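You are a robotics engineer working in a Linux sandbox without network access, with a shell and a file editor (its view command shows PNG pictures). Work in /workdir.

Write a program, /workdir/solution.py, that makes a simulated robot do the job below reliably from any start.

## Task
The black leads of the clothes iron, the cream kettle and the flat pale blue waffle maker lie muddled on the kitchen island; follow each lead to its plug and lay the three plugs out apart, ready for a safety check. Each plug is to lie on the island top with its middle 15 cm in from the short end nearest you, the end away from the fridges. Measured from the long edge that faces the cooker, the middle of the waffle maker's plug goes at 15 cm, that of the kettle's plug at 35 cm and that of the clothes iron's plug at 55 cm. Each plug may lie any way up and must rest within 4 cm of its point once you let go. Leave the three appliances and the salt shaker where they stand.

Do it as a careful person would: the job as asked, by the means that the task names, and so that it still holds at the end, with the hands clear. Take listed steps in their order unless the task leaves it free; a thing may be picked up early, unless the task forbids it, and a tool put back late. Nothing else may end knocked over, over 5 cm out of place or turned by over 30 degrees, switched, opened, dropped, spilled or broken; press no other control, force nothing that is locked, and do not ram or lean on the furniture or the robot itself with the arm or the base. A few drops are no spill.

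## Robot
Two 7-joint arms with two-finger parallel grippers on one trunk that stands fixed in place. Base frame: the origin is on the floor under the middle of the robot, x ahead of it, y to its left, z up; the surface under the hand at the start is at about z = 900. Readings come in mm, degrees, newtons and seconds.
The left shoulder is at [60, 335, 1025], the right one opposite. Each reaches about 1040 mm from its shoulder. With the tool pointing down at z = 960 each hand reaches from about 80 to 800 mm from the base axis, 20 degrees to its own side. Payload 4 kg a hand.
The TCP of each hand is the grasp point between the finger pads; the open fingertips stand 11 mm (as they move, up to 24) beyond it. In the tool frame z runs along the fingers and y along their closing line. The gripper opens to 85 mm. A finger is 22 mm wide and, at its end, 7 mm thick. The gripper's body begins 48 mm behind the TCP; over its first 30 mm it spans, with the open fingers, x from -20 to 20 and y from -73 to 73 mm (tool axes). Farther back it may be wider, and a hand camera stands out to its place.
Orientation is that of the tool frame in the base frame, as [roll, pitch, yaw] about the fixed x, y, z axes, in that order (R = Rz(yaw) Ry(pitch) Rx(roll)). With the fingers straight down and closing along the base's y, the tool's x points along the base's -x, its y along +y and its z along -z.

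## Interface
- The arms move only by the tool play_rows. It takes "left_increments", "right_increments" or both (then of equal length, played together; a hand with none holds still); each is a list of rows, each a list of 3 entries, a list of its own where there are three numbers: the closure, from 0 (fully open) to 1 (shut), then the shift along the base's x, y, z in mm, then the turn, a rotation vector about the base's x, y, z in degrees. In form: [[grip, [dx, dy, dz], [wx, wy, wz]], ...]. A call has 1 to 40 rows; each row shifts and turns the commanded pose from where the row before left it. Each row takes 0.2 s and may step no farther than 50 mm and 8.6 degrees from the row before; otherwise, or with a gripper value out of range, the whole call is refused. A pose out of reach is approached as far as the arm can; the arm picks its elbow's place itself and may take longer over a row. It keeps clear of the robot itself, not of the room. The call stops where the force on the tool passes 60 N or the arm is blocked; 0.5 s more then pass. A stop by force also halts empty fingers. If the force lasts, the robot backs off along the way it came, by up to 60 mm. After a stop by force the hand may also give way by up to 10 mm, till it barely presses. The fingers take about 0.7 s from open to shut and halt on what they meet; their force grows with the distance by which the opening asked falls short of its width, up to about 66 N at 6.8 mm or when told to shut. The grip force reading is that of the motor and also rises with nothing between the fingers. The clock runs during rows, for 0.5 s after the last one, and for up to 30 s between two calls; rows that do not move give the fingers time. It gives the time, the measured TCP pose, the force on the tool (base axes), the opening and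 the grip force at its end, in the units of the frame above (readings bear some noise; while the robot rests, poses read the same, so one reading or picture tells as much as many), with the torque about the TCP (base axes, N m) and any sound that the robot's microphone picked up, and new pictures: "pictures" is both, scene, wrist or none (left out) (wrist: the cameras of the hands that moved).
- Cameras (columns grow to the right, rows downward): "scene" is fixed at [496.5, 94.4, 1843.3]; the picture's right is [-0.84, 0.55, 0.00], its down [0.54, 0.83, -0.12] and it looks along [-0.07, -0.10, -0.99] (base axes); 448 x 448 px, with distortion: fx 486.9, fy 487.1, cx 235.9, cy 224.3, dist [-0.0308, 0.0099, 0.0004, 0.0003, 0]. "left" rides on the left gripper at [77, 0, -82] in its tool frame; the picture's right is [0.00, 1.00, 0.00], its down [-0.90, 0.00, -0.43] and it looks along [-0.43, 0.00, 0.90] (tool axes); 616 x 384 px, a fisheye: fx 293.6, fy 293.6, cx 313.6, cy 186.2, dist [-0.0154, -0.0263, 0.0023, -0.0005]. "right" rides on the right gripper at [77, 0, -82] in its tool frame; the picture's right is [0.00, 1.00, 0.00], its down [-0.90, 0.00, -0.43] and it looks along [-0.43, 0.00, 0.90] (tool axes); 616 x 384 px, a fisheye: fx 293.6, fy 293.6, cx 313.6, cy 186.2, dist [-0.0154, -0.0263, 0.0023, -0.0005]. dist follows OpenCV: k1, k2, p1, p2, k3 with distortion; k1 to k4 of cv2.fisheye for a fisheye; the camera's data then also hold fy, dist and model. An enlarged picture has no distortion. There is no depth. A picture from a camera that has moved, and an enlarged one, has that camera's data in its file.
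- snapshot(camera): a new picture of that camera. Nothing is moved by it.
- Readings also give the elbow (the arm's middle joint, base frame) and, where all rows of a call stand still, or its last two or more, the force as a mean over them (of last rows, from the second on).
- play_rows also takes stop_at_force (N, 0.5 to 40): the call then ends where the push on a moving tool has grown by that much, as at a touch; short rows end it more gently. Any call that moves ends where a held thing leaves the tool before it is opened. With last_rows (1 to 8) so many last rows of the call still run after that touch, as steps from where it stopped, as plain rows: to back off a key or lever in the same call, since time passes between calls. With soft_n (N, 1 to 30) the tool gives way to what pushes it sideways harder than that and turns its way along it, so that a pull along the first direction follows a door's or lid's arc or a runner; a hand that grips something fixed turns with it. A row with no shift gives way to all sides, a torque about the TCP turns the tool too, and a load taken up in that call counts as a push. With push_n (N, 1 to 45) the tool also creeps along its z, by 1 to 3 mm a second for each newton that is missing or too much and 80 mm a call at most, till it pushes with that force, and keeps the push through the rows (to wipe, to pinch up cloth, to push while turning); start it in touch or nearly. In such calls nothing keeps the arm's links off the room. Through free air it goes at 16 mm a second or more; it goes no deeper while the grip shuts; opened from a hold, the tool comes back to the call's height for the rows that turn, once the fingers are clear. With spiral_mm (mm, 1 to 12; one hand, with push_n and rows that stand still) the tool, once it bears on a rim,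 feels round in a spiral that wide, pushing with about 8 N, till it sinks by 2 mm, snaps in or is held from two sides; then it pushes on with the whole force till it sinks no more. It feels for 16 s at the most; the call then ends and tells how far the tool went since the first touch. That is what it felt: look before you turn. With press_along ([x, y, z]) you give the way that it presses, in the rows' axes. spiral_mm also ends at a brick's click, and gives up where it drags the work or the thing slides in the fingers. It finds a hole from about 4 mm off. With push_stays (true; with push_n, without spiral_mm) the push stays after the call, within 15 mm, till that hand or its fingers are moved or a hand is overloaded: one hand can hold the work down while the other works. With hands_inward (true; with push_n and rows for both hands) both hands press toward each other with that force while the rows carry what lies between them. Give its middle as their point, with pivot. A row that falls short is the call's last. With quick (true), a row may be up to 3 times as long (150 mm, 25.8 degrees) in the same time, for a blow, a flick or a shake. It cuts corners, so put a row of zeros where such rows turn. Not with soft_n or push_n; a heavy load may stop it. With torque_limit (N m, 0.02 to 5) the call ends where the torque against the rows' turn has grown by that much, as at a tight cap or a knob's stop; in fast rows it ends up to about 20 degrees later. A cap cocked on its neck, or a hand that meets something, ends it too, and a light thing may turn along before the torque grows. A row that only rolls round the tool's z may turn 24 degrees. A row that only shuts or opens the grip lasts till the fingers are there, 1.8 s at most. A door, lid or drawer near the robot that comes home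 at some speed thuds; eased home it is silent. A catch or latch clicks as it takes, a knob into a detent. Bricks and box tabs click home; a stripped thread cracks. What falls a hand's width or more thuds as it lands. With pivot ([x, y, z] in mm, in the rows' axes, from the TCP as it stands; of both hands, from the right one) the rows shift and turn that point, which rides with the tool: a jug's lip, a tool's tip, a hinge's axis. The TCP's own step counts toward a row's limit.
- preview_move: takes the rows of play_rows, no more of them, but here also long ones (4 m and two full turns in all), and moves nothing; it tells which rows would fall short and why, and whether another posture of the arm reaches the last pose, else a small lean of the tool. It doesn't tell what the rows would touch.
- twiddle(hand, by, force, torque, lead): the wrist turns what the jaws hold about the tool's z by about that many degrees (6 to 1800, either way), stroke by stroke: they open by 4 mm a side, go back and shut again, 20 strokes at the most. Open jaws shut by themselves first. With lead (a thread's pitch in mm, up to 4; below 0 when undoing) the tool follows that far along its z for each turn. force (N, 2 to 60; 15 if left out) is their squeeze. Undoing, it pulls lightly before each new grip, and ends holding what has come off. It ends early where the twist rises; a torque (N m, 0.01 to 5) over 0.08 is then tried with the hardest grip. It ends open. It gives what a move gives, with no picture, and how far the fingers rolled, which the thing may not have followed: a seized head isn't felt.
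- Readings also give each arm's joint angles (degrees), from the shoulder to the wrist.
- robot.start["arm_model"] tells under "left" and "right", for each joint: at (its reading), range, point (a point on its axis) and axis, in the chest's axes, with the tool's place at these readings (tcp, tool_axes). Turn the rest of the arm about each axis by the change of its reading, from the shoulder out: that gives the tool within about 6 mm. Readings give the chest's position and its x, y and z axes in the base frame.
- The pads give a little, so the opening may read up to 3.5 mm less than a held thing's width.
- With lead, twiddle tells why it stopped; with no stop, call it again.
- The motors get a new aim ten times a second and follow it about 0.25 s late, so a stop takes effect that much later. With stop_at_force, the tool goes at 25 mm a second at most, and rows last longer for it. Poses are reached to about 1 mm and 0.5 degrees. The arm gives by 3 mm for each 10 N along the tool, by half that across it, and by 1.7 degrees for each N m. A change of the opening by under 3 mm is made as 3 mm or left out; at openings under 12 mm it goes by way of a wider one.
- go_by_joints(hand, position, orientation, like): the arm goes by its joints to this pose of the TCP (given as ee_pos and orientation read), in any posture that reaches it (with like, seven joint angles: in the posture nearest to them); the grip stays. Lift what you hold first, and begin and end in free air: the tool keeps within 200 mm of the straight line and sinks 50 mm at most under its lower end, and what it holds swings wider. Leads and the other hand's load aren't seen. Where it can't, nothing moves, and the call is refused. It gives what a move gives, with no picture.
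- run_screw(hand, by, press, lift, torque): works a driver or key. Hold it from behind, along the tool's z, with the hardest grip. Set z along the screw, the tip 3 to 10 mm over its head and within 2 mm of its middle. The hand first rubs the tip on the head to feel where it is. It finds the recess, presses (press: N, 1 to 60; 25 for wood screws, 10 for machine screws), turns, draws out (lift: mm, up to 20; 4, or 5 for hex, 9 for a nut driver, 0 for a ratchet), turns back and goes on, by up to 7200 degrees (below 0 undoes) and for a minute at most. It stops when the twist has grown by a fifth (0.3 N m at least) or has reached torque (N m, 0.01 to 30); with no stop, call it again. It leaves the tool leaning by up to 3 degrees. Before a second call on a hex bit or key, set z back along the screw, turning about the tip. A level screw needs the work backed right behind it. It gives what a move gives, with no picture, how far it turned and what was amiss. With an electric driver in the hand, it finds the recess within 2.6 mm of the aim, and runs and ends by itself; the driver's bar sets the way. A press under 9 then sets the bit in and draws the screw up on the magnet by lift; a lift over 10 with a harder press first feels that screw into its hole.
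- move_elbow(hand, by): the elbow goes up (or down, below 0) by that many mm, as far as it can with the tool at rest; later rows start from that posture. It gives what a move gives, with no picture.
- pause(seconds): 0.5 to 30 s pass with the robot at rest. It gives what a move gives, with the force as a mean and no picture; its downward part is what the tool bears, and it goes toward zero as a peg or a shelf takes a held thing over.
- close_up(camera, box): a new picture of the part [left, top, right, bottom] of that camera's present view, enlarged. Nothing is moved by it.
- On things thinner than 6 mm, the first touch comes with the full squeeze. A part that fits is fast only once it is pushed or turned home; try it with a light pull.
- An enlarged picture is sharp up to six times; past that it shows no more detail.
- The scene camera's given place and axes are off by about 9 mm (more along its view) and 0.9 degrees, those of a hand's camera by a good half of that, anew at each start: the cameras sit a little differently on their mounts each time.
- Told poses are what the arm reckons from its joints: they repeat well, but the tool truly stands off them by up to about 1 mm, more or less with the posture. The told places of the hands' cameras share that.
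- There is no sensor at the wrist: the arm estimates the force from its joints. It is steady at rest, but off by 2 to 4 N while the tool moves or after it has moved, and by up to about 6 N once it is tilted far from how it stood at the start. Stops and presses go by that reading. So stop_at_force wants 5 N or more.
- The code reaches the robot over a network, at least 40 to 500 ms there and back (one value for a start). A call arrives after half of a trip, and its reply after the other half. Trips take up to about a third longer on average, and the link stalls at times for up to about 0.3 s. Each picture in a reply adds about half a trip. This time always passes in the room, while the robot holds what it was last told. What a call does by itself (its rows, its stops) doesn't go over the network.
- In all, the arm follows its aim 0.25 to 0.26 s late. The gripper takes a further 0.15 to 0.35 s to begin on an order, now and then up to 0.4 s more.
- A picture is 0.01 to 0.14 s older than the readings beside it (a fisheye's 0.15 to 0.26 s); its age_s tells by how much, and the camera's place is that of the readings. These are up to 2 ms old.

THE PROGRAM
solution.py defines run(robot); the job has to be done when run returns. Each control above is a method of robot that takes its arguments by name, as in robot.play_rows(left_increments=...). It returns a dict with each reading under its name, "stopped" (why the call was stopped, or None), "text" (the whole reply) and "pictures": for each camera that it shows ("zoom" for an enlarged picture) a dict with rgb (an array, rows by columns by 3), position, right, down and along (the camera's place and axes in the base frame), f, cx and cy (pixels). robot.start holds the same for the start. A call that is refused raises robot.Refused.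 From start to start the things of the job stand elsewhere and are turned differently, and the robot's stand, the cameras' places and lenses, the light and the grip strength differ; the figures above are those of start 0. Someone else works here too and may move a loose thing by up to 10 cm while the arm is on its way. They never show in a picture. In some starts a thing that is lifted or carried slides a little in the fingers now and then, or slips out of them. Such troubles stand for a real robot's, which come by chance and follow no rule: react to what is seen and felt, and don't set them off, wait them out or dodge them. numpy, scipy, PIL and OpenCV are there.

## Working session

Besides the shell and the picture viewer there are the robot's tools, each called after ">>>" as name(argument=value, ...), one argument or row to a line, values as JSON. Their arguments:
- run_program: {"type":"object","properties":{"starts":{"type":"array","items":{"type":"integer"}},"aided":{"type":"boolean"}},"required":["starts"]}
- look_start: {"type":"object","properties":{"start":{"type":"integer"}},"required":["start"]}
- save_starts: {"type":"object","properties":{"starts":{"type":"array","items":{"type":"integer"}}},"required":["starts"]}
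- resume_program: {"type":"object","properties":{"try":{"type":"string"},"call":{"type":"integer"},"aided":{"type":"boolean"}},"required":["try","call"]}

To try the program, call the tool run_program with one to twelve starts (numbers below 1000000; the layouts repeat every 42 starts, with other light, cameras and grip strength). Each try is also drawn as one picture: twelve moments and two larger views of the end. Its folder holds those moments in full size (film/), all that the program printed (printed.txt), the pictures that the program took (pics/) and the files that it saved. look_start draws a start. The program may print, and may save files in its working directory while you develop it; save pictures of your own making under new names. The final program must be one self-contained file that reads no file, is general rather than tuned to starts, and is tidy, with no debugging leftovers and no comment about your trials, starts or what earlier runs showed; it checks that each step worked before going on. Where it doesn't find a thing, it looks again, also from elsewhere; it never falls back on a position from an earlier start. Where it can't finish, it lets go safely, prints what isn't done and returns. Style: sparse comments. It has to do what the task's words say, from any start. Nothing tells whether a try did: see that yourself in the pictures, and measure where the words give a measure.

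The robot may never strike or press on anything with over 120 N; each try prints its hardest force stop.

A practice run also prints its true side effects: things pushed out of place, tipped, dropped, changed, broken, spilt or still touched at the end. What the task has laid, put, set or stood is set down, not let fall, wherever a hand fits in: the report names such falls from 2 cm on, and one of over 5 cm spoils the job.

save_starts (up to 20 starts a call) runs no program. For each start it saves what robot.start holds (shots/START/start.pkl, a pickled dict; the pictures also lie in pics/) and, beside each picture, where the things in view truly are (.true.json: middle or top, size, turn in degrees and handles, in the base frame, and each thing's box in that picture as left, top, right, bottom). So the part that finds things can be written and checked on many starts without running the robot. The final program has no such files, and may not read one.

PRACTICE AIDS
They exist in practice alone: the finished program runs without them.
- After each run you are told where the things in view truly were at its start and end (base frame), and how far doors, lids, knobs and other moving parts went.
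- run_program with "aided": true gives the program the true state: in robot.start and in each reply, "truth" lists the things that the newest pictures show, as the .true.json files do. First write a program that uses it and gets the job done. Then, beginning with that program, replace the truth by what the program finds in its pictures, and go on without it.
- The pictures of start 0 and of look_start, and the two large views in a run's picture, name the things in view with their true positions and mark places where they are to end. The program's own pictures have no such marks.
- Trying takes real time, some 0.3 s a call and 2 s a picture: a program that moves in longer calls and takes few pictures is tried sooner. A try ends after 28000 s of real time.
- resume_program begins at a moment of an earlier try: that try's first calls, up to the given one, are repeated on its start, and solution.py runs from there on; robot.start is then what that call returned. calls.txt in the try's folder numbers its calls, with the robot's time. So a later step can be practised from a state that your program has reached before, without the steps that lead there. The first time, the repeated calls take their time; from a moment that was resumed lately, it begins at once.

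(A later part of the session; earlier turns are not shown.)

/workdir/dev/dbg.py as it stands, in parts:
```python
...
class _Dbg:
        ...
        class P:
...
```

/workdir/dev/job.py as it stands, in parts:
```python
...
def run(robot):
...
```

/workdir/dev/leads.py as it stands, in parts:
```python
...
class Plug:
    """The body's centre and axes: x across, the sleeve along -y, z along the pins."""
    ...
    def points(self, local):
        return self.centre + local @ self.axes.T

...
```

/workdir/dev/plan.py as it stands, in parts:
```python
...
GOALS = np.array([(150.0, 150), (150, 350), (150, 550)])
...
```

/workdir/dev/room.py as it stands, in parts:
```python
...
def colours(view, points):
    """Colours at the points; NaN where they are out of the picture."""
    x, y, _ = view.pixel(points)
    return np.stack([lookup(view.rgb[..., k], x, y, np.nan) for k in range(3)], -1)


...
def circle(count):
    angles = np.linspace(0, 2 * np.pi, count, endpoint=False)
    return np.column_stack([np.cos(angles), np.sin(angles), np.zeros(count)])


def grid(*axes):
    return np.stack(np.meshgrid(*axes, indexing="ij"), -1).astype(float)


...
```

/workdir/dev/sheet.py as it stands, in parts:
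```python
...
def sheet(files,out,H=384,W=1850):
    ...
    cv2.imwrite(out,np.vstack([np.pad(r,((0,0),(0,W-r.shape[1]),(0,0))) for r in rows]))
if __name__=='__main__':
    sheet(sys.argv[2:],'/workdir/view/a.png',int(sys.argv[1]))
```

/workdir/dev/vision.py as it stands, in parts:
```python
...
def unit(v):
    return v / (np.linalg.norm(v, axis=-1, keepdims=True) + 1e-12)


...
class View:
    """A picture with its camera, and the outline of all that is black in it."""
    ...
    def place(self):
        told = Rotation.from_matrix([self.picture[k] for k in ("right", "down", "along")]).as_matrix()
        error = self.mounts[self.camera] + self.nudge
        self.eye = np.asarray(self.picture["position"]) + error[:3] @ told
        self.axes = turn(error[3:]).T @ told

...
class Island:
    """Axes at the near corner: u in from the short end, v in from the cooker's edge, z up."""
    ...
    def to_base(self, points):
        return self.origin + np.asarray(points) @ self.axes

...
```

```bash
cd /workdir; grep -v -E "^  fit|stopped in row|   down|in place" runs/009_start0/log.txt | cut -c1-210
```

```text
bearings 0.69 16 [[5.0, 8.0], [-0.0, 8.0]] [8. 4.]
   unwind right [-169.  -26. -107.   75.  -25.   96.  162.] [-15.  14.  21.  77.  -5.  90. 141.]
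  island 0.72 [[-1.0, 1.0], [0.0, 1.0]]
SURVEY 0 margin 34 | [220. 198.] m48 L425 e2 y3 t6/1 | [238. 266.] m14 L320 e1 y-2 t7/7 | [299. 450.] m29 L440 e1 y-3 t7/1  strays 78
  truth        w( 217, 196, 22) y -97 t  1 k( 235, 266, 21) y  13 t  7 i( 297, 451, 21) y  87 t  1 [ 82. 120. 178.] t45 
MOVE I home score 80 effort [ 0. 22.  2.] way [299. 452. 150. 538.]
   cost 27 right [ 721.  -25.  939. -143.    6.  -20.] [ 678.  142.  939. -128.   11.  -18.] width 36
   grip 36.0   w( 217, 196, 22) y -97 t  1 k( 235, 266, 21) y  13 t  8 i( 299, 451, 22) y  80 t  7 [ 82. 120. 179.] t79 
   over        w( 217, 196, 21) y -97 t  1 k( 235, 266, 21) y  13 t  7 i( 151, 537, 39) y  95 t  7 [ 82. 120.  12.] t89 
   set  z956   w( 217, 196, 21) y -97 t  1 k( 235, 266, 21) y  13 t  7 i( 152, 538, 22) y  95 t  7 [ 82. 120.  12.] t91 
   free        w( 217, 196, 21) y -97 t  1 k( 235, 266, 21) y  13 t  7 i( 155, 538, 21) y  96 t  5 [ 82. 120.  13.] t94 
SURVEY 1 margin 61 | [220. 198.] m38 L430 e2 y0 t3/1 | [238. 266.] m26 L320 e1 y1 t4/7 | [156. 537.] m25 L355 e1 y-1 t3/5  strays 58
  truth        w( 217, 196, 21) y -97 t  1 k( 235, 266, 21) y  13 t  7 i( 155, 538, 21) y  96 t  5 [ 82. 120.  13.] t123 
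   wound 196
MOVE K home score 58 effort [0. 0. 3.] way [237. 266. 153. 345.]
   cost 3 right [ 548. -111.  939.  -31.    1.   -1.] [ 545.    6.  939. -121.   -1.   -1.] width 36
   grip 36.0   w( 217, 196, 21) y -97 t  0 k( 235, 266, 22) y  14 t  7 i( 155, 538, 21) y  96 t  5 [ 82. 120.  13.] t146 
   over        w(  94, 284, 22) y-159 t 36 k( 154, 346, 57) y -75 t  7 i( 155, 538, 21) y  96 t  5 [146.   6.  13.] t153 
   set  z939   w(  79, 281, 22) y-168 t 47 k( 154, 346, 22) y -75 t  7 i( 154, 537, 22) y  96 t  5 [149.   6.  13.] t155 
   free        w(  83, 316, 19) y-149 t 43 k( 151, 350, 23) y -68 t 11 i( 155, 536, 21) y  94 t  6 [179.   1.  14.] t159 
SURVEY 2 margin 32 | [114. 266.] m25 L430 e1 y-1 t1/2 | [153. 335.] m23 L325 e1 y0 t45/45 | [156. 536.] m24 L335 e0 y0 t1/5  strays 72
  truth        w( 111, 266, 21) y-147 t  2 k( 150, 335, 16) y -54 t 45 i( 155, 536, 21) y  95 t  5 [123.  15.  14.] t187 
   wound 71
MOVE W ASIDE score 33 effort [ 0. 20.  4.] way [114. 266.  73. 343. 138. 417.]
   cost 3 right [461. -23. 940. -14.  -4.  -9.] [584.  67. 940. -14.  -4.  -9.] width 36
   grip 36.0   w( 112, 266, 22) y-149 t  2 k( 150, 335, 16) y -54 t 45 i( 155, 536, 21) y  95 t  5 [122.  15.  14.] t211 
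   over        w( 136, 417, 58) y-149 t  2 k( 169, 346, 20) y -53 t 43 i( 155, 536, 21) y  95 t  5 [268.  20.  14.] t222 
   set  z939   w( 135, 418, 22) y-149 t  2 k( 192, 336, 20) y -34 t 58 i( 155, 536, 21) y  95 t  5 [269.  45.  14.] t224 
   free        w( 115, 408, 20) y 179 t 23 k( 203, 329, 21) y -16 t 37 i( 155, 536, 21) y  94 t  6 [261.  58.  14.] t228 
SURVEY 3 margin 59 | [105. 399.] m37 L430 e2 y-3 t19/14 | [196. 321.] m36 L320 e0 y1 t21/16 | [155. 535.] m21 L335 e1 y1 t4/6  strays 53
  truth        w( 102, 400, 21) y-180 t 14 k( 195, 321, 21) y -30 t 16 i( 155, 536, 21) y  94 t  6 [255.  54.  14.] t256 
   wound 153
   wound 155
MOVE K home score 31 effort [5. 1. 4.] way [199. 320. 150. 357.]
   cost 6 right [561. -45. 938. -74.  -2.   6.] [ 552.   12.  938. -119.    3.    5.] width 36
   grip 36.0   w( 104, 399, 21) y-176 t  5 k( 196, 322, 22) y -29 t 17 i( 155, 536, 21) y  94 t  6 [254.  54.  14.] t281 
   over        w( 108, 399, 21) y-176 t  7 k( 149, 358, 58) y -73 t 16 i( 155, 536, 21) y  94 t  6 [253.   8.  14.] t286 
   set  z937   w( 108, 399, 21) y-176 t  7 k( 149, 357, 22) y -73 t 17 i( 155, 536, 21) y  94 t  6 [253.   7.  14.] t288 
   free        w( 108, 399, 21) y-176 t  7 k( 159, 318, 16) y -43 t 45 i( 155, 536, 21) y  94 t  6 [253.  33.  14.] t292 
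SURVEY 4 margin 62 | [110. 398.] m39 L430 e1 y0 t10/7 | [160. 318.] m33 L320 e0 y0 t45/45 | [155. 535.] m23 L330 e1 y0 t5/6  strays 121
  truth        w( 108, 399, 21) y-176 t  7 k( 159, 318, 16) y -43 t 45 i( 155, 536, 21) y  94 t  6 [253.  33.  14.] t320 
   wound 140
   wound 149
MOVE K home score 33 effort [9. 1. 3.] way [166. 314. 142. 381.]
   cost 23 right [533. -32. 929. -88.  40.   3.] [ 558.   46.  933. -238.  -16.  -11.] width 36
   grip 36.0   w( 108, 399, 21) y-176 t  7 k( 159, 318, 16) y -42 t 45 i( 155, 536, 21) y  94 t  6 [253.  33.  14.] t343 
   over        w( 104, 416, 23) y-180 t 28 k( 139, 384, 51) y 169 t 25 i( 155, 536, 21) y  94 t  6 [271.  36.  14.] t357 
   set  z937   w( 102, 424, 23) y 175 t 39 k( 138, 384, 20) y 168 t 25 i( 151, 534, 23) y  94 t 13 [279.  36.  16.] t359 
   free        w( 102, 427, 23) y 171 t 44 k( 125, 389, 19) y-137 t 26 i( 154, 524, 21) y  91 t  6 [281.  46.  26.] t363 
SURVEY 5 margin 52 | [105. 427.] m92 L425 e2 y-2 t39/44 | [127. 389.] m36 L320 e1 y-2 t29/26 | [156. 524.] m26 L320 e1 y0 t3/6  strays 88
  truth        w( 102, 427, 23) y 171 t 44 k( 125, 389, 19) y-137 t 26 i( 154, 524, 21) y  91 t  6 [281.  46.  26.] t394 
MOVE I home score 64 effort [23. 28.  4.] way [156. 524. 145. 551.]
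   cost 5 left [669. 123. 938. 227.   1.   1.] [681. 149. 938. 227.   0.   0.] width 36
   grip 36.0   w( 102, 427, 23) y 171 t 44 k( 125, 389, 20) y-137 t 26 i( 155, 525, 21) y  92 t  6 [281.  46.  25.] t426 
   over        w(  98, 435, 21) y 144 t 47 k( 118, 399, 23) y-140 t 10 i( 146, 553, 55) y  92 t  6 [290.  59.   5.] t429 
   set  z938   w( 105, 441, 19) y 153 t 63 k( 116, 401, 21) y-141 t 13 i( 146, 553, 21) y  92 t  6 [295.  62.   5.] t432 
   free        w( 105, 441, 19) y 153 t 63 k( 116, 401, 21) y-141 t 13 i( 146, 551, 21) y  91 t  5 [295.  62.   4.] t435 
   unwind right [102. -43.  79.  78.  44. 106.  93.] [-46.  15. -21.  76.   6.  90. 130.]
SURVEY 6 margin 54 | [106. 441.] m72 L430 e0 y5 t59/63 | [118. 401.] m33 L320 e1 y1 t13/13 | [149. 550.] m22 L330 e2 y-64 t86/5  strays 91
  truth        w( 105, 441, 19) y 153 t 63 k( 116, 401, 21) y-141 t 13 i( 146, 551, 21) y  91 t  5 [295.  62.   4.] t472 
   wound -27
MOVE W home score 105 effort [63. 27. 25.] way [107. 449. 201. 412. 150. 150.]
   cost 67 left [600.  93. 940. 123. -34. -22.] [ 409. -153.  940.   78.  -39.    8.] width 11
   free        w( 109, 440, 24) y 171 t 28 k( 115, 394, 21) y-136 t  7 i( 146, 546, 21) y  95 t  6 [293.  56.   5.] t501 
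   FAILED take
SURVEY 7 margin 60 | [113. 438.] m84 L430 e3 y1 t33/28 | [118. 394.] m53 L320 e1 y3 t8/7 | [145. 545.] m26 L330 e1 y0 t5/6  strays 212
  truth        w( 109, 440, 24) y 171 t 28 k( 115, 394, 21) y-136 t  7 i( 146, 546, 21) y  95 t  6 [293.  56.   5.] t533 
   wound -26
MOVE W home score 64 effort [28. 11.  5.] way [115. 443. 201. 403. 150. 150.]
   cost 32 left [580. 118. 940. 135. -30.   6.] [ 416. -115.  940.   90.  -17.   25.] width 36
   grip 36.0   w( 110, 440, 23) y 175 t 27 k( 117, 392, 21) y-136 t  8 i( 146, 546, 21) y  94 t  6 [294.  54.   5.] t561 
   over        w( 152, 155, 57) y 131 t 27 k( 154,  98, 39) y -90 t 42 i( 158, 541, 21) y 108 t  5 [  6. 251.  12.] t578 
   set  z940   w( 152, 155, 23) y 131 t 27 k( 161,  98, 21) y -83 t 53 i( 158, 541, 21) y 108 t  5 [  6. 252.  12.] t580 
   free        w( 188, 162, 20) y-150 t 25 k( 225, 140, 21) y -42 t 46 i( 158, 541, 21) y 108 t  5 [ 40. 223.  12.] t583 
   unwind right [ 15.  24.  72.  78. -23.  95. 159.] [-18.  15.  18.  76.  -5.  90. 140.]
SURVEY 8 margin 39 | [191. 163.] m54 L430 e2 y-1 t27/25 | [228. 140.] m20 L320 e0 y-1 t45/46 | [160. 540.] m32 L375 e1 y-1 t2/5  strays 134
  truth        w( 188, 162, 20) y-150 t 25 k( 225, 140, 21) y -42 t 46 i( 158, 541, 21) y 108 t  5 [ 40. 223.  12.] t621 
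   wound 119
   wound 119
MOVE K home score 46 effort [8. 9. 5.] way [235. 140. 274. 196. 162. 344.]
   cost 40 right [ 463. -193.  939.  -92.   10.   22.] [558.  -1. 941. -92.   5.  11.] width 36
   grip 36.0   w( 187, 162, 20) y-150 t 23 k( 226, 143, 20) y -45 t 41 i( 158, 541, 21) y 108 t  5 [ 40. 221.  12.] t643 
   over        w( 191, 165, 19) y-150 t 32 k( 162, 346, 53) y -47 t 29 i( 158, 541, 21) y 108 t  5 [44. 13. 12.] t656 
   set  z942   w( 191, 165, 18) y-150 t 33 k( 162, 346, 21) y -47 t 29 i( 158, 541, 21) y 108 t  5 [44. 13. 12.] t658 
   free        w( 190, 165, 19) y-150 t 32 k( 166, 331, 19) y -70 t 62 i( 158, 541, 21) y 108 t  5 [44. 25. 12.] t662 
SURVEY 9 margin 51 | [194. 166.] m79 L430 e2 y-2 t36/31 | [171. 321.] m104 L320 e8 y3 t78/70 | [153. 537.] m36 L375 e6 y-17 t53/5  strays 79
  truth        w( 190, 165, 19) y-150 t 31 k( 166, 329, 20) y -69 t 70 i( 158, 541, 21) y 108 t  5 [44. 27. 12.] t689 
   wound 107
MOVE K home score 37 effort [ 1.  7. 26.] way [171. 321. 153. 345.]
   cost 32 right [ 540.  -29.  930. -111.   29.   -9.] [ 545.    7.  931. -261.  -15.   -3.] width 36
   grip 36.0   w( 190, 165, 19) y-150 t 31 k( 166, 327, 20) y -65 t 68 i( 158, 541, 21) y 108 t  5 [44. 28. 12.] t711 
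   over        w( 189, 165, 19) y-150 t 27 k( 159, 339, 53) y 145 t 53 i( 158, 541, 21) y 108 t  5 [42. 14. 12.] t724 
   set  z930   w( 189, 165, 19) y-150 t 27 k( 159, 339, 18) y 145 t 53 i( 150, 539, 24) y 109 t 23 [42. 14. 11.] t726 
   free        w( 189, 165, 19) y-150 t 27 k( 166, 332, 20) y-114 t 90 i( 160, 544, 21) y 106 t  5 [42. 24. 12.] t729 
SURVEY 10 margin 62 | [192. 167.] m67 L430 e2 y-6 t33/27 | [165. 323.] m42 L325 e8 y-179 t89/90 | [161. 544.] m30 L375 e1 y-2 t1/5  strays 73
  truth        w( 189, 165, 19) y-150 t 27 k( 166, 332, 20) y-114 t 90 i( 160, 544, 21) y 106 t  5 [42. 24. 12.] t760 
   wound -520
MOVE K home score 39 effort [2. 9. 4.] way [165. 323. 153. 345.]
   cost 94 left [529. -22. 936.  21.  11. -28.] [542.   9. 938. 306. -12.  -9.] width 36
   grip 36.0   w( 188, 164, 20) y-151 t 25 k( 168, 331, 20) y-113 t 90 i( 160, 544, 21) y 106 t  5 [41. 27. 12.] t788 
   over        w( 189, 165, 19) y-151 t 28 k( 165, 346, 50) y 170 t 75 i( 160, 544, 21) y 106 t  5 [42. 16. 12.] t808 
   set  z947   w( 190, 165, 19) y-151 t 29 k( 164, 345, 26) y 170 t 75 i( 154, 542, 23) y 107 t 19 [44. 15.  8.] t810 
   free        w( 192, 163, 19) y-156 t 32 k( 175, 290, 22) y  93 t 35 i( 161, 544, 21) y 104 t  5 [44. 64. 13.] t814 
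   unwind right [101. -41.  82.  78.  42. 104.  96.] [-46.  16. -22.  76.   6.  90. 130.]
SURVEY 11 margin 65 | [195. 166.] m75 L430 e2 y-6 t32/32 | [178. 291.] m29 L320 e1 y2 t33/35 | [163. 544.] m32 L370 e1 y-2 t3/5  strays 74
  truth        w( 192, 163, 19) y-156 t 32 k( 175, 290, 22) y  93 t 35 i( 161, 544, 21) y 104 t  5 [44. 64. 13.] t848 
   wound 267
MOVE K home score 98 effort [ 2. 40.  4.] way [182. 288. 150. 344.]
   cost 58 right [ 524.  -65.  944. -129.   11.   13.] [ 536.   19.  944. -279.   -3.  -17.] width 36
   grip 38.1   w( 197, 164, 17) y-154 t 40 k( 176, 290, 22) y  96 t 34 i( 161, 544, 21) y 104 t  5 [49. 65. 13.] t878 
   over        w(  46, 297, 21) y 133 t 60 k( 166, 338, 57) y -40 t 37 i( 161, 544, 21) y 103 t  5 [180.  20.  13.] t889 
   set  z944   w(  43, 306, 20) y 113 t 44 k( 178, 312, 22) y -40 t 37 i( 154, 541, 23) y 103 t 21 [189.  47.   9.] t893 
   free        w(  42, 302, 21) y  96 t 44 k( 178, 326, 19) y  20 t 28 i( 162, 544, 21) y  99 t  5 [186.  37.  14.] t896 
   FAILED carry
SURVEY 12 margin 14 | [ 46. 300.] m123 L430 e3 y0 t44/44 | [180. 326.] m19 L320 e1 y4 t32/28 | [163. 543.] m29 L345 e0 y-1 t2/5  strays 59
  truth        w(  42, 302, 21) y  96 t 44 k( 178, 326, 19) y  20 t 28 i( 162, 544, 21) y  99 t  5 [186.  37.  14.] t929 
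   unwind right [-71.  26. -67.  75.  24.  94. 113.] [-44.  16. -18.  76.   5.  90. 131.]
SURVEY 13 margin 12 | [ 48. 310.] m107 L430 e10 y-61 t86/44 | [180. 326.] m31 L320 e0 y3 t30/28 | [163. 543.] m27 L345 e0 y0 t3/5  strays 46
  truth        w(  42, 302, 21) y  96 t 44 k( 178, 326, 19) y  20 t 28 i( 162, 544, 21) y  99 t  5 [186.  37.  14.] t982 
   wound 205
MOVE K home score 72 effort [15.  5.  4.] way [176. 324. 150. 350.]
   cost 8 right [552. -30. 939. -21.   4.  -1.] [ 545.    9.  939. -111.   -1.   -4.] width 36
   grip 36.0   w(  42, 302, 21) y  96 t 44 k( 179, 326, 20) y  23 t 29 i( 162, 544, 21) y  99 t  5 [186.  38.  14.] t1011 
   over        w(  42, 302, 21) y  96 t 44 k( 149, 350, 54) y -67 t 30 i( 162, 544, 21) y  99 t  5 [186.   1.  14.] t1018 
   set  z940   w(  43, 301, 21) y  97 t 44 k( 149, 350, 20) y -67 t 30 i( 162, 544, 21) y  99 t  5 [185.   1.  14.] t1020 
   free        w(  43, 301, 20) y 101 t 44 k( 182, 331, 19) y   9 t 29 i( 162, 544, 21) y  96 t  5 [185.  37.  14.] t1023 
SURVEY 14 margin 26 | MISSING | [184. 331.] m18 L320 e0 y0 t28/29 | [155. 540.] m26 L340 e8 y-21 t59/5  strays 141
  truth        w(  43, 301, 20) y 101 t 44 k( 182, 331, 19) y   9 t 29 i( 162, 544, 21) y  96 t  5 [185.  37.  14.] t1052 
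   unwind right [-75.  38. -90.  75.  39. 102.  99.] [-48.  16. -24.  76.   6.  90. 129.]
SURVEY 15 margin 29 | MISSING | [184. 331.] m12 L315 e0 y0 t28/29 | [166. 542.] m25 L340 e4 y-30 t89/5  strays 107
  truth        w(  43, 301, 20) y 101 t 44 k( 182, 331, 19) y   9 t 29 i( 162, 544, 21) y  96 t  5 [185.  37.  14.] t1102 
   wound 191
MOVE K home score 35 effort [10000.     1.    23.] way [179. 330. 150. 350.]
   cost 3 right [553. -25. 936. -37.   2.  -2.] [ 548.   15.  936. -112.   -1.   -2.] width 36
   grip 36.0   w(  43, 301, 20) y 101 t 44 k( 182, 331, 19) y   9 t 29 i( 162, 544, 21) y  96 t  6 [185.  37.  14.] t1130 
   over        w(  42, 300, 20) y 102 t 44 k( 148, 351, 30) y -66 t 27 i( 162, 545, 21) y  95 t  1 [185.   2.  13.] t1136 
   set  z960   w(  43, 301, 20) y 102 t 44 k( 148, 351, 20) y -66 t 27 i( 163, 543, 21) y  95 t  6 [185.   2.  15.] t1137 
   free        w(  42, 300, 20) y 102 t 44 k( 149, 352, 19) y -51 t 28 i( 162, 544, 21) y  94 t  4 [185.   3.  14.] t1140 
SURVEY 16 margin 29 | [ 46. 297.] m115 L430 e3 y-11 t56/44 | [151. 352.] m46 L320 e1 y-1 t31/28 | [162. 543.] m24 L335 e0 y0 t4/4  strays 143
  truth        w(  42, 300, 20) y 102 t 44 k( 149, 352, 19) y -51 t 28 i( 162, 544, 21) y  94 t  4 [185.   3.  14.] t1170 
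   wound -74
   wound -75
MOVE W home score 52 effort [15.  5.  4.] way [ 48. 305. 117. 140.]
   cost 32 left [445.  45. 938.  49.   5.  20.] [ 383. -112.  938.   79.   -5.   20.] width 36
   grip 36.0   w(  46, 300, 20) y  93 t 43 k( 149, 351, 19) y -51 t 28 i( 162, 544, 21) y  94 t  4 [183.   2.  14.] t1198 
   over        w( 115, 145, 55) y 123 t 43 k( 152, 340, 19) y -57 t 27 i( 164, 536, 21) y  91 t 11 [34. 10. 19.] t1208 
   set  z937   w( 115, 143, 20) y 123 t 43 k( 152, 340, 19) y -57 t 27 i( 164, 536, 21) y  91 t 11 [35. 10. 19.] t1210 
   free        w( 123, 140, 20) y 155 t 44 k( 176, 319, 19) y -10 t 26 i( 163, 537, 21) y  91 t  7 [28. 40. 18.] t1214 
SURVEY 17 margin 23 | [124. 144.] m90 L435 e5 y-17 t63/44 | [177. 319.] m28 L320 e0 y-5 t28/26 | [163. 537.] m25 L330 e0 y1 t7/7  strays 134
  truth        w( 123, 140, 20) y 155 t 44 k( 176, 319, 19) y -10 t 26 i( 163, 537, 21) y  91 t  7 [28. 40. 18.] t1247 
   wound 171
MOVE K home score 91 effort [21.  1.  5.] way [173. 321. 150. 350.]
   cost 3 right [543. -26. 937. -60.  -3.   5.] [ 551.   14.  937. -120.    3.    5.] width 36
   grip 36.0   w( 123, 140, 20) y 156 t 44 k( 175, 320, 20) y -14 t 28 i( 163, 537, 21) y  91 t  7 [28. 39. 18.] t1279 
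   over        w( 123, 140, 20) y 156 t 44 k( 149, 351, 56) y -74 t 28 i( 163, 548, 20) y  94 t 25 [28.  2. 13.] t1285 
   set  z937   w( 123, 141, 21) y 160 t 44 k( 149, 351, 20) y -75 t 28 i( 164, 540, 21) y  96 t  4 [28.  2. 18.] t1288 
   free        w( 123, 141, 21) y 160 t 44 k( 155, 348, 19) y -53 t 28 i( 164, 539, 21) y  94 t  8 [28.  6. 18.] t1291 
SURVEY 18 margin 29 | [125. 145.] m72 L425 e4 y-13 t61/44 | [159. 348.] m88 L320 e2 y0 t37/28 | [164. 538.] m27 L330 e0 y2 t6/8  strays 82
  truth        w( 123, 141, 21) y 160 t 44 k( 155, 348, 19) y -53 t 28 i( 164, 539, 21) y  94 t  8 [28.  6. 18.] t1319 
FINAL          w( 123, 141, 21) y 160 t 44 k( 155, 348, 19) y -53 t 28 i( 164, 539, 21) y  94 t  8 [28.  6. 18.] t1319 
```

View /workdir/runs/009_start0/film.png

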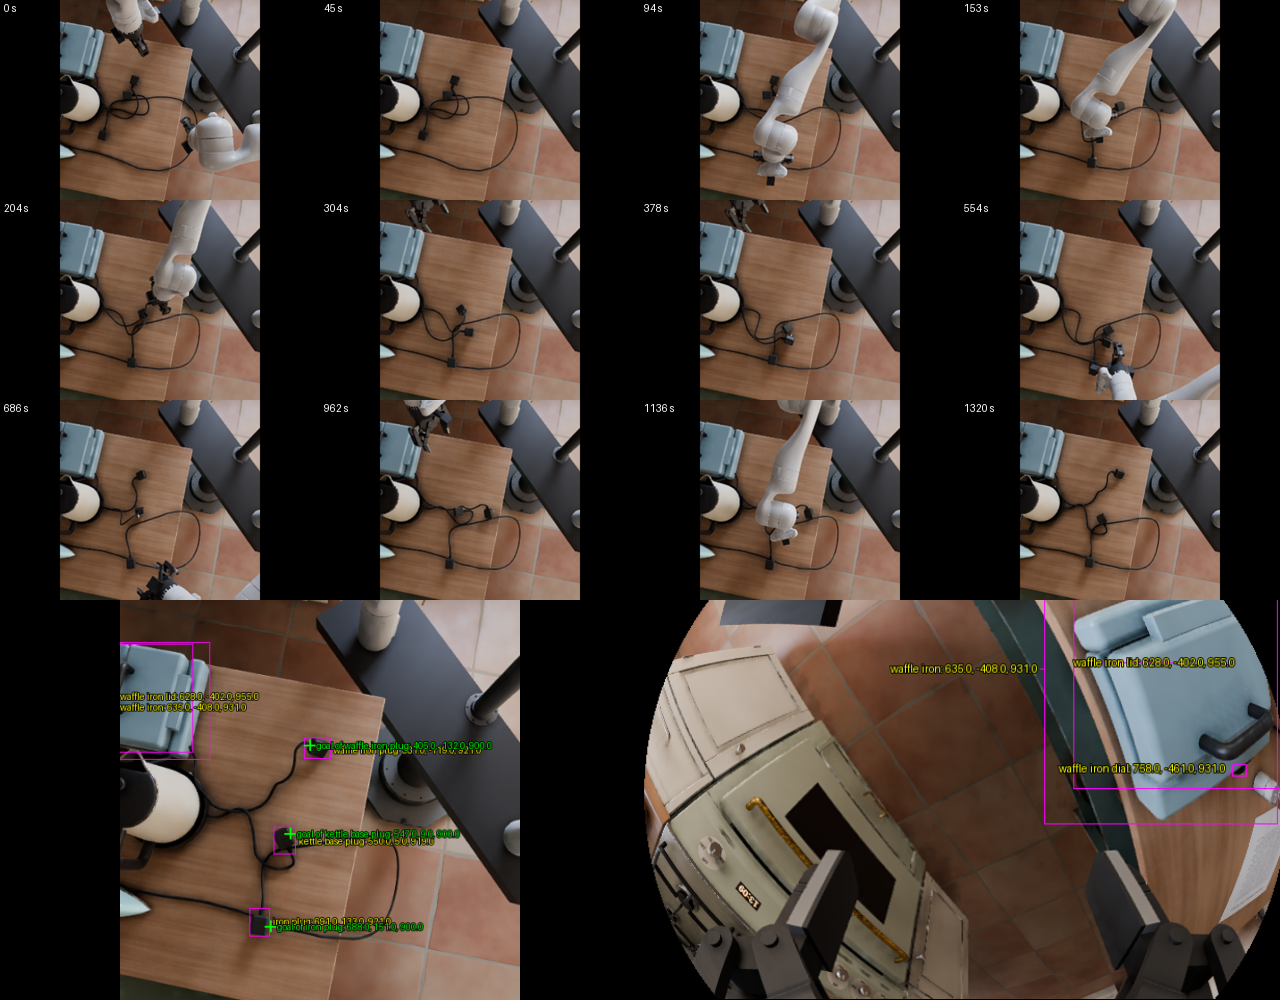

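```bash
cd /workdir; for s in 22 23; do grep -v -E "^  fit|   down|in place" runs/009_start$s/log.txt | sed -E 's/; the commanded pose.*got//; s/the force on the tool changed by as much as was asked/F/' | cut -c1-190; echo; done
```

```text
bearings 0.53 12 [[-6.0, 1.0], [-17.0, 1.0]] [10.  8.]
   unwind right [-170.  -26. -107.   75.  -26.   96.  163.] [-16.  14.  20.  77.  -5.  90. 141.]
  island 0.58 [[-3.0, -1.0], [1.0, -1.0]]
SURVEY 0 margin 181 | [320. 138.] m16 L430 e3 y-1 t23/21 | [281. 295.] m35 L315 e0 y0 t4/1 | [206. 386.] m19 L330 e0 y1 t25/25  strays 82
  truth        w( 314, 137, 20) y 100 t 21 k( 279, 293, 21) y-101 t  1 i( 205, 385, 20) y  94 t 25 [165. 141. 173.] t47 
MOVE I home score 105 effort [1. 4. 0.] way [206. 382. 150. 538.]
   cost 5 left [607.  -7. 938. 230.  -4.  -4.] [677. 139. 938. 230.  -4.  -4.] width 36
   grip 36.0   w( 314, 137, 20) y 100 t 21 k( 279, 293, 21) y-101 t  1 i( 206, 385, 21) y  96 t 25 [165. 141. 174.] t74 
   over        w( 314, 137, 20) y 100 t 21 k( 279, 293, 21) y-101 t  1 i( 151, 536, 56) y  96 t 25 [165. 141.  14.] t84 
   stopped stopped in row 10 (left hand): F; the commanded pose now lies on the row's line, as far along as t [[-0.4, 0.4, 0.4], [0.5, -1.3, 0.0]]
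   set  z937   w( 314, 137, 20) y 100 t 21 k( 279, 293, 21) y-101 t  1 i( 151, 536, 21) y  96 t 25 [165. 141.  14.] t87 
   free        w( 314, 137, 20) y 100 t 21 k( 279, 293, 21) y-101 t  1 i( 154, 535, 20) y  96 t 25 [165. 141.  15.] t90 
SURVEY 1 margin 174 | [318. 138.] m30 L425 e2 y3 t26/21 | [281. 294.] m44 L315 e0 y0 t3/1 | [152. 534.] m25 L325 e2 y2 t22/25  strays 81
  truth        w( 314, 137, 20) y 100 t 21 k( 279, 293, 21) y-101 t  1 i( 154, 535, 20) y  96 t 25 [165. 141.  15.] t121 
   wound 265
MOVE W home score 91 effort [1. 4. 1.] way [320. 134. 150. 150.]
   cost 18 right [ 513. -259.  937. -118.  -26.   14.] [ 402. -131.  937. -268.   30.    1.] width 36
   grip 36.5   w( 316, 137, 20) y 106 t 23 k( 279, 293, 21) y-101 t  1 i( 154, 535, 20) y  96 t 25 [167. 141.  15.] t148 
   over        w( 147, 148, 54) y -42 t 20 k( 279, 293, 21) y-101 t  1 i( 154, 535, 20) y  96 t 25 [  3. 141.  15.] t161 
   stopped stopped in row 9 (right hand): F; the commanded pose now lies on the row's line, as far along as t [[-0.1, 0.1, -0.3], [0.5, -2.3, -0.1]]
   set  z939   w( 147, 149, 20) y -42 t 20 k( 279, 293, 21) y-101 t  1 i( 154, 535, 20) y  96 t 25 [  3. 141.  15.] t164 
   free        w( 146, 150, 20) y -32 t 22 k( 279, 293, 21) y-101 t  1 i( 154, 535, 20) y  96 t 25 [  4. 141.  15.] t168 
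   unwind right [ 13.  21.  66.  78. -19.  93. 155.] [-19.  14.  16.  77.  -4.  89. 139.]
SURVEY 2 margin 165 | [150. 149.] m36 L430 e1 y0 t21/22 | [281. 295.] m32 L315 e0 y0 t1/1 | [152. 535.] m19 L325 e2 y3 t23/25  strays 81
  truth        w( 146, 150, 20) y -32 t 22 k( 279, 293, 21) y-101 t  1 i( 154, 535, 20) y  96 t 25 [  4. 141.  15.] t205 
   wound 443
MOVE K home score 17 effort [0. 3. 1.] way [281. 294. 150. 350.]
   cost 45 left [ 593. -126.  939.  214.   22.  -33.] [546.  10. 942.   4.  -0.   0.] width 36
   grip 36.0   w( 146, 150, 20) y -32 t 22 k( 280, 293, 22) y-101 t  1 i( 154, 535, 20) y  96 t 25 [  4. 143.  15.] t232 
   over        w( 146, 150, 20) y -32 t 22 k( 149, 354, 57) y  50 t 40 i( 154, 535, 20) y  96 t 25 [ 4.  5. 15.] t248 
   stopped stopped in row 10 (left hand): F; the commanded pose now lies on the row's line, as far along as t [[2.5, 0.5, 4.5], [2.4, -2.1, 0.1]]
   set  z936   w( 146, 150, 20) y -32 t 22 k( 149, 356, 18) y  50 t 40 i( 154, 535, 20) y  96 t 25 [ 4.  7. 15.] t251 
   free        w( 146, 150, 20) y -32 t 22 k( 183, 350, 19) y  53 t 42 i( 154, 535, 20) y  96 t 25 [ 4. 34. 15.] t255 
SURVEY 3 margin 194 | [150. 150.] m29 L430 e1 y0 t20/22 | [186. 350.] m29 L325 e2 y0 t43/42 | [152. 535.] m25 L325 e2 y3 t24/25  strays 63
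  truth        w( 146, 150, 20) y -32 t 22 k( 183, 350, 19) y  53 t 42 i( 154, 535, 20) y  96 t 25 [ 4. 34. 15.] t291 
   wound 248
MOVE K home score 52 effort [0. 2. 1.] way [191. 354. 150. 350.]
   cost 27 right [581. -16. 929.   6.   5.  -9.] [ 541.    0.  929. -114.  -11.    0.] width 36
   grip 40.5   w( 146, 150, 20) y -32 t 22 k( 185, 351, 19) y  42 t 42 i( 154, 535, 20) y  96 t 25 [ 4. 35. 15.] t316 
   free        w( 146, 150, 20) y -32 t 22 k( 184, 353, 19) y  50 t 42 i( 154, 535, 20) y  96 t 25 [ 4. 35. 15.] t319 
   FAILED take
SURVEY 4 margin 179 | [149. 150.] m32 L430 e1 y1 t20/22 | [186. 352.] m37 L320 e2 y0 t45/42 | [152. 535.] m21 L325 e2 y2 t23/25  strays 62
  truth        w( 146, 150, 20) y -32 t 22 k( 184, 353, 19) y  50 t 42 i( 154, 535, 20) y  96 t 25 [ 4. 35. 15.] t350 
   wound 248
MOVE K home score 68 effort [ 1. 19.  1.] way [191. 356. 150. 350.]
   cost 44 left [558. -20. 964. 200. -11.   7.] [555.  22. 964.  50.  13.  -0.] width 11
   grip 10.8   w( 146, 150, 20) y -32 t 22 k( 187, 353, 19) y  49 t 41 i( 154, 535, 20) y  96 t 25 [ 4. 38. 15.] t377 
   over        w( 146, 150, 20) y -32 t 22 k( 148, 347, 52) y-102 t 43 i( 154, 535, 20) y  96 t 25 [ 4.  3. 15.] t389 
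   stopped stopped in row 9 (left hand): F; the commanded pose now lies on the row's line, as far along as th [[-1.9, -0.8, 1.6], [0.8, -1.2, 1.1]]
   set  z965   w( 146, 150, 20) y -32 t 22 k( 145, 348, 19) y-101 t 42 i( 154, 535, 20) y  96 t 25 [ 4.  5. 15.] t391 
   free        w( 146, 150, 20) y -32 t 22 k( 155, 344, 87) y -93 t 51 i( 154, 535, 20) y  96 t 25 [ 4.  8. 15.] t395 
   unwind right [101. -42.  80.  78.  43. 105.  95.] [-47.  16. -23.  76.   6.  90. 130.]
SURVEY 5 margin 45 | [149. 150.] m30 L425 e1 y0 t20/22 | [162. 363.] m44 L290 e1 y-3 t32/26 | [152. 535.] m20 L325 e2 y2 t23/25  strays 75
  truth        w( 146, 150, 20) y -32 t 22 k( 161, 363, 21) y -59 t 26 i( 153, 536, 20) y  96 t 25 [ 4. 17. 14.] t437 {'kettle lid': 2, 'kettle': 2, 'kettle base': 2, 'kettle switch': 2}
FINAL          w( 146, 150, 20) y -32 t 22 k( 161, 363, 21) y -59 t 26 i( 153, 536, 20) y  96 t 25 [ 4. 17. 14.] t453 {'kettle lid': 2, 'kettle': 2, 'kettle base': 2, 'kettle switch': 2}

bearings 0.63 11 [[6.0, 5.0], [6.0, 5.0]] [11. -6.]
  island 0.68 [[-0.0, 2.0], [3.0, 2.0]]
SURVEY 0 margin 116 | [281. 192.] m28 L420 e2 y0 t7/8 | [246. 360.] m9 L320 e1 y0 t7/6 | [201. 437.] m11 L745 e2 y0 t0/1  strays 198
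  truth        w( 278, 193, 21) y-151 t  8 k( 245, 360, 21) y-161 t  6 i( 201, 438, 21) y-160 t  1 [136.  96. 123.] t37 
   wound -336
MOVE K home score 77 effort [ 2. 11.  0.] way [247. 359. 150. 350.]
   cost 35 left [678.  26. 939. 152.  -5. -20.] [628.  71. 944. 302.   0.   0.] width 36
   grip 36.0   w( 278, 193, 21) y-151 t  8 k( 246, 360, 22) y-161 t  7 i( 201, 438, 21) y-160 t  1 [136.  97. 123.] t72 
   over        w( 278, 193, 21) y-151 t  8 k( 159, 348, 57) y -13 t 26 i( 201, 438, 21) y-160 t  1 [136.   9. 123.] t83 
   stopped stopped in row 11 (left hand): F; the commanded pose now lies on the row's line, as far along as t [[0.8, -0.3, 1.0], [0.1, 0.3, -0.1]]
   set  z941   w( 278, 193, 21) y-151 t  8 k( 156, 350, 20) y -13 t 26 i( 201, 438, 21) y-160 t  1 [136.   7. 123.] t86 
   free        w( 278, 193, 21) y-151 t  8 k( 155, 363, 21) y -85 t 46 i( 201, 438, 21) y-160 t  1 [136.  14. 123.] t89 
SURVEY 1 margin 48 | [281. 191.] m25 L90 e2 y0 t9/8 | [157. 361.] m11 L320 e3 y1 t48/46 | [200. 438.] m28 L750 e1 y2 t8/1  strays 207
  truth        w( 278, 193, 21) y-151 t  8 k( 155, 363, 21) y -85 t 46 i( 201, 438, 21) y-160 t  1 [136.  14. 123.] t117 
MOVE I home score 30 effort [ 2. 14.  1.] way [201. 437. 150. 550.]
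   cost 4 left [716. 105. 938. 157.   4. -12.] [761. 219. 938. 157.   4. -12.] width 36
   grip 36.0   w( 278, 193, 21) y-151 t  8 k( 155, 363, 21) y -85 t 46 i( 200, 439, 23) y-157 t  8 [136.  14. 122.] t143 
   over        w( 278, 193, 21) y-151 t  8 k( 155, 363, 21) y -85 t 46 i( 150, 551, 57) y-157 t  8 [136.  14.   2.] t150 
   stopped stopped in row 9 (left hand): F; the commanded pose now lies on the row's line, as far along as th [[-1.1, 0.5, 0.6], [-1.1, 0.2, 0.1]]
   set  z939   w( 278, 193, 21) y-151 t  8 k( 155, 363, 21) y -85 t 46 i( 151, 551, 23) y-157 t  8 [136.  14.   2.] t153 
   free        w( 278, 193, 21) y-151 t  8 k( 155, 363, 21) y -85 t 46 i( 155, 552, 21) y 177 t  6 [136.  14.   6.] t156 
SURVEY 2 margin 54 | [280. 191.] m22 L85 e2 y-1 t10/8 | [157. 361.] m9 L320 e2 y0 t47/46 | [154. 550.] m5 L290 e2 y0 t6/6  strays 226
  truth        w( 278, 193, 21) y-151 t  8 k( 155, 363, 21) y -85 t 46 i( 155, 552, 21) y 177 t  6 [136.  14.   6.] t188 
   wound 14
MOVE W home score 16 effort [ 2. 15.  0.] way [282. 192. 150. 150.]
   cost 4 left [ 598. -123.  939.  162.   -2.  -10.] [479. -58. 938. 222.   0.  -0.] width 36
   grip 36.0   w( 279, 191, 21) y-152 t  9 k( 155, 363, 21) y -85 t 46 i( 155, 552, 21) y 177 t  6 [136.  14.   6.] t213 
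   over        w( 149, 147, 56) y -93 t 18 k( 155, 363, 21) y -85 t 46 i( 155, 552, 21) y 177 t  6 [ 3. 14.  6.] t221 
   stopped stopped in row 10 (left hand): F; the commanded pose now lies on the row's line, as far along as t [[-0.1, 0.4, -0.4], [0.1, 0.8, -0.4]]
   set  z937   w( 149, 147, 21) y -93 t 18 k( 155, 363, 21) y -85 t 46 i( 155, 552, 21) y 177 t  6 [ 3. 14.  6.] t224 
   free        w( 239, 205, 20) y-158 t 26 k( 155, 363, 21) y -85 t 46 i( 155, 552, 21) y 177 t  6 [105.  14.   6.] t227 
   unwind right [101. -42.  81.  78.  43. 105.  95.] [-47.  16. -23.  76.   6.  89. 129.]
SURVEY 3 margin 127 | [241. 204.] m32 L430 e1 y0 t31/26 | [157. 361.] m10 L320 e2 y0 t47/46 | [154. 550.] m5 L520 e2 y0 t5/6  strays 201
  truth        w( 239, 205, 20) y-158 t 26 k( 155, 363, 21) y -85 t 46 i( 155, 552, 21) y 177 t  6 [105.  14.   6.] t263 
   wound 370
MOVE W home score 14 effort [ 1. 15.  0.] way [246. 205. 150. 150.]
   cost 8 right [584. -89. 936. -24.   3.  -1.] [ 479.  -54.  936. -279.    1.    3.] width 36
   grip 36.0   w( 240, 204, 20) y-158 t 27 k( 155, 363, 21) y -85 t 46 i( 155, 552, 21) y 177 t  6 [106.  14.   6.] t287 
   over        w( 149, 150, 56) y -52 t 26 k( 155, 363, 21) y -85 t 46 i( 155, 552, 21) y 177 t  6 [ 1. 14.  6.] t303 
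   stopped stopped in row 9 (right hand): F; the commanded pose now lies on the row's line, as far along as t [[0.8, -0.5, -0.9], [-0.5, 0.1, 2.5]]
   set  z936   w( 150, 150, 20) y -52 t 26 k( 155, 363, 21) y -85 t 46 i( 155, 552, 21) y 177 t  6 [ 1. 14.  6.] t306 
   free        w( 172, 149, 22) y -44 t 34 k( 155, 363, 21) y -85 t 46 i( 155, 552, 21) y 177 t  6 [23. 14.  6.] t309 
SURVEY 4 margin 171 | [171. 151.] m111 L425 e3 y-13 t51/34 | [157. 361.] m12 L320 e2 y1 t49/46 | [154. 550.] m5 L290 e1 y0 t6/6  strays 160
  truth        w( 172, 149, 22) y -44 t 34 k( 155, 363, 21) y -85 t 46 i( 155, 552, 21) y 177 t  6 [23. 14.  6.] t342 
FINAL          w( 172, 149, 22) y -44 t 34 k( 155, 363, 21) y -85 t 46 i( 155, 552, 21) y 177 t  6 [23. 14.  6.] t358 
```

View /workdir/runs/009_start22/film.png

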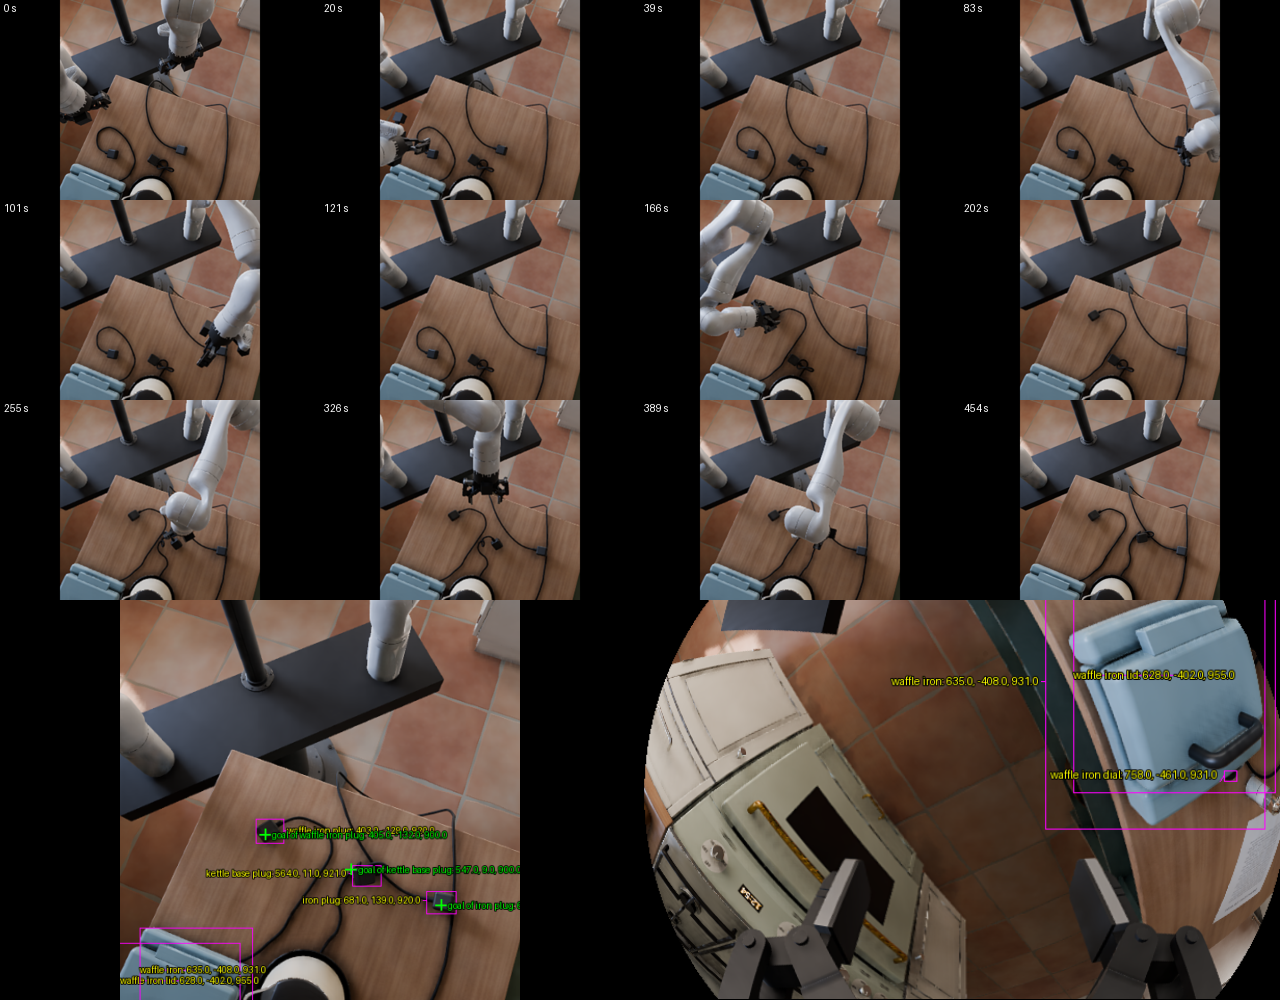

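```bash
cd /workdir/dev; cat sheet.py; cat > sv.py <<'EOF'
"""sv.py run 0 1 2 ... : traced leads per survey, with over/under, beside the scene zoom"""
import sys,pickle,glob
from plan import *
from sheet import sheet
COL=[(255,160,0),(0,220,255),(255,0,255),(0,255,0)]
def load(run,i):
    d=pickle.load(open(glob.glob(f'/workdir/runs/{run}/s{i}.pkl')[0],'rb')); isl=Island(*d['island'])
    plugs=[]
    for p in d['plugs']:
        q=None
        if p: q=Plug.__new__(Plug); vars(q).update(p)
        plugs.append(q)
    return d,isl,plugs
def views(d,which=slice(None)):
    vs=[]
    for p,g in list(zip(d['pics'],d['nudges']))[which]:
        v=View(p,p['cam'],d['mounts']); v.nudge=g; v.place(); vs.append(v)
    return vs
def draw(d,isl,plugs,name,S=0.8,box=(0,420,60,620)):
    v=views(d,slice(-2,-1))[0]; G=grid(np.arange(box[0],box[1],1/S),np.arange(box[2],box[3],1/S),[10])[:,:,0]
    im=np.nan_to_num(colours(v,isl.to_base(G)))[...,::-1].clip(0,255).astype('u1').copy(); im=(im*.6+70).astype('u1')
    px=lambda P:np.int32((((P[...,1::-1]-(box[2],box[0]))*S)*8).round())
    for p in d['strays']: cv2.circle(im,px(p),6,(0,0,255),-1,shift=3)
    segs=[]
    for p,c in zip(plugs,COL):
        if not p: continue
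        segs+=[((a[2]+b[2])/2,a,b,c) for a,b in zip(p.lead,p.lead[1:])]
        cv2.polylines(im,[px(p.points(np.array([[0,-33,0],[0,-20,0],[18,-20,0],[18,20,0],[-18,20,0],[-18,-20,0],[0,-20,0.]])))],False,c,1,cv2.LINE_AA,3)
    for z,a,b,c in sorted(segs,key=lambda s:s[0]):
        n=unit(np.array([a[1]-b[1],b[0]-a[0],0]))*3.8
        cv2.fillConvexPoly(im,px(np.array([a+n,b+n,b-n,a-n])),(0,0,0),cv2.LINE_AA,3)
        k=np.clip(.55+z/90,0,1); w=np.clip((z-40)/40,0,.7); e=(b-a)*.15
        cv2.line(im,px(a-e),px(b+e),tuple(float(x*k*(1-w)+255*w) for x in c),2,cv2.LINE_AA,3)
    for g in GOALS: cv2.drawMarker(im,px(g)//8,(0,255,0),0,8)
    cv2.putText(im,name,(5,18),0,.6,(0,0,0),2); return im
if __name__=='__main__':
    out=[]
    for a in sys.argv[1:]:
        if 'start' in a: run=a; continue
        out.append(draw(*load(run,int(a)),run.split('start')[1]+'/'+a))
    sheet(out,'/workdir/view/a.png',336,1800)
EOF
export OMP_NUM_THREADS=1 OPENBLAS_NUM_THREADS=1; python sv.py 009_start0 0 1 2 3 4 5 7 8 9 10 11 18
```

```text
import cv2,numpy as np,sys,glob
def sheet(files,out,H=384,W=1850):
    rows=[];cur=[];w=0
    for f in files:
        im=cv2.imread(f) if isinstance(f,str) else f
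        im=cv2.resize(im,(int(im.shape[1]*H/im.shape[0]),H),interpolation=cv2.INTER_AREA)
        if isinstance(f,str): cv2.putText(im,f.split('/')[-1][:-4],(3,15),0,0.5,(0,255,0),1)
        if w+im.shape[1]>W: rows.append(cur);cur=[];w=0
        cur.append(im);w+=im.shape[1]
    rows.append(cur)
    rows=[np.hstack(r) for r in rows]; W=max(r.shape[1] for r in rows)
    cv2.imwrite(out,np.vstack([np.pad(r,((0,0),(0,W-r.shape[1]),(0,0))) for r in rows]))
if __name__=='__main__':
    sheet(sys.argv[2:],'/workdir/view/a.png',int(sys.argv[1]))
```

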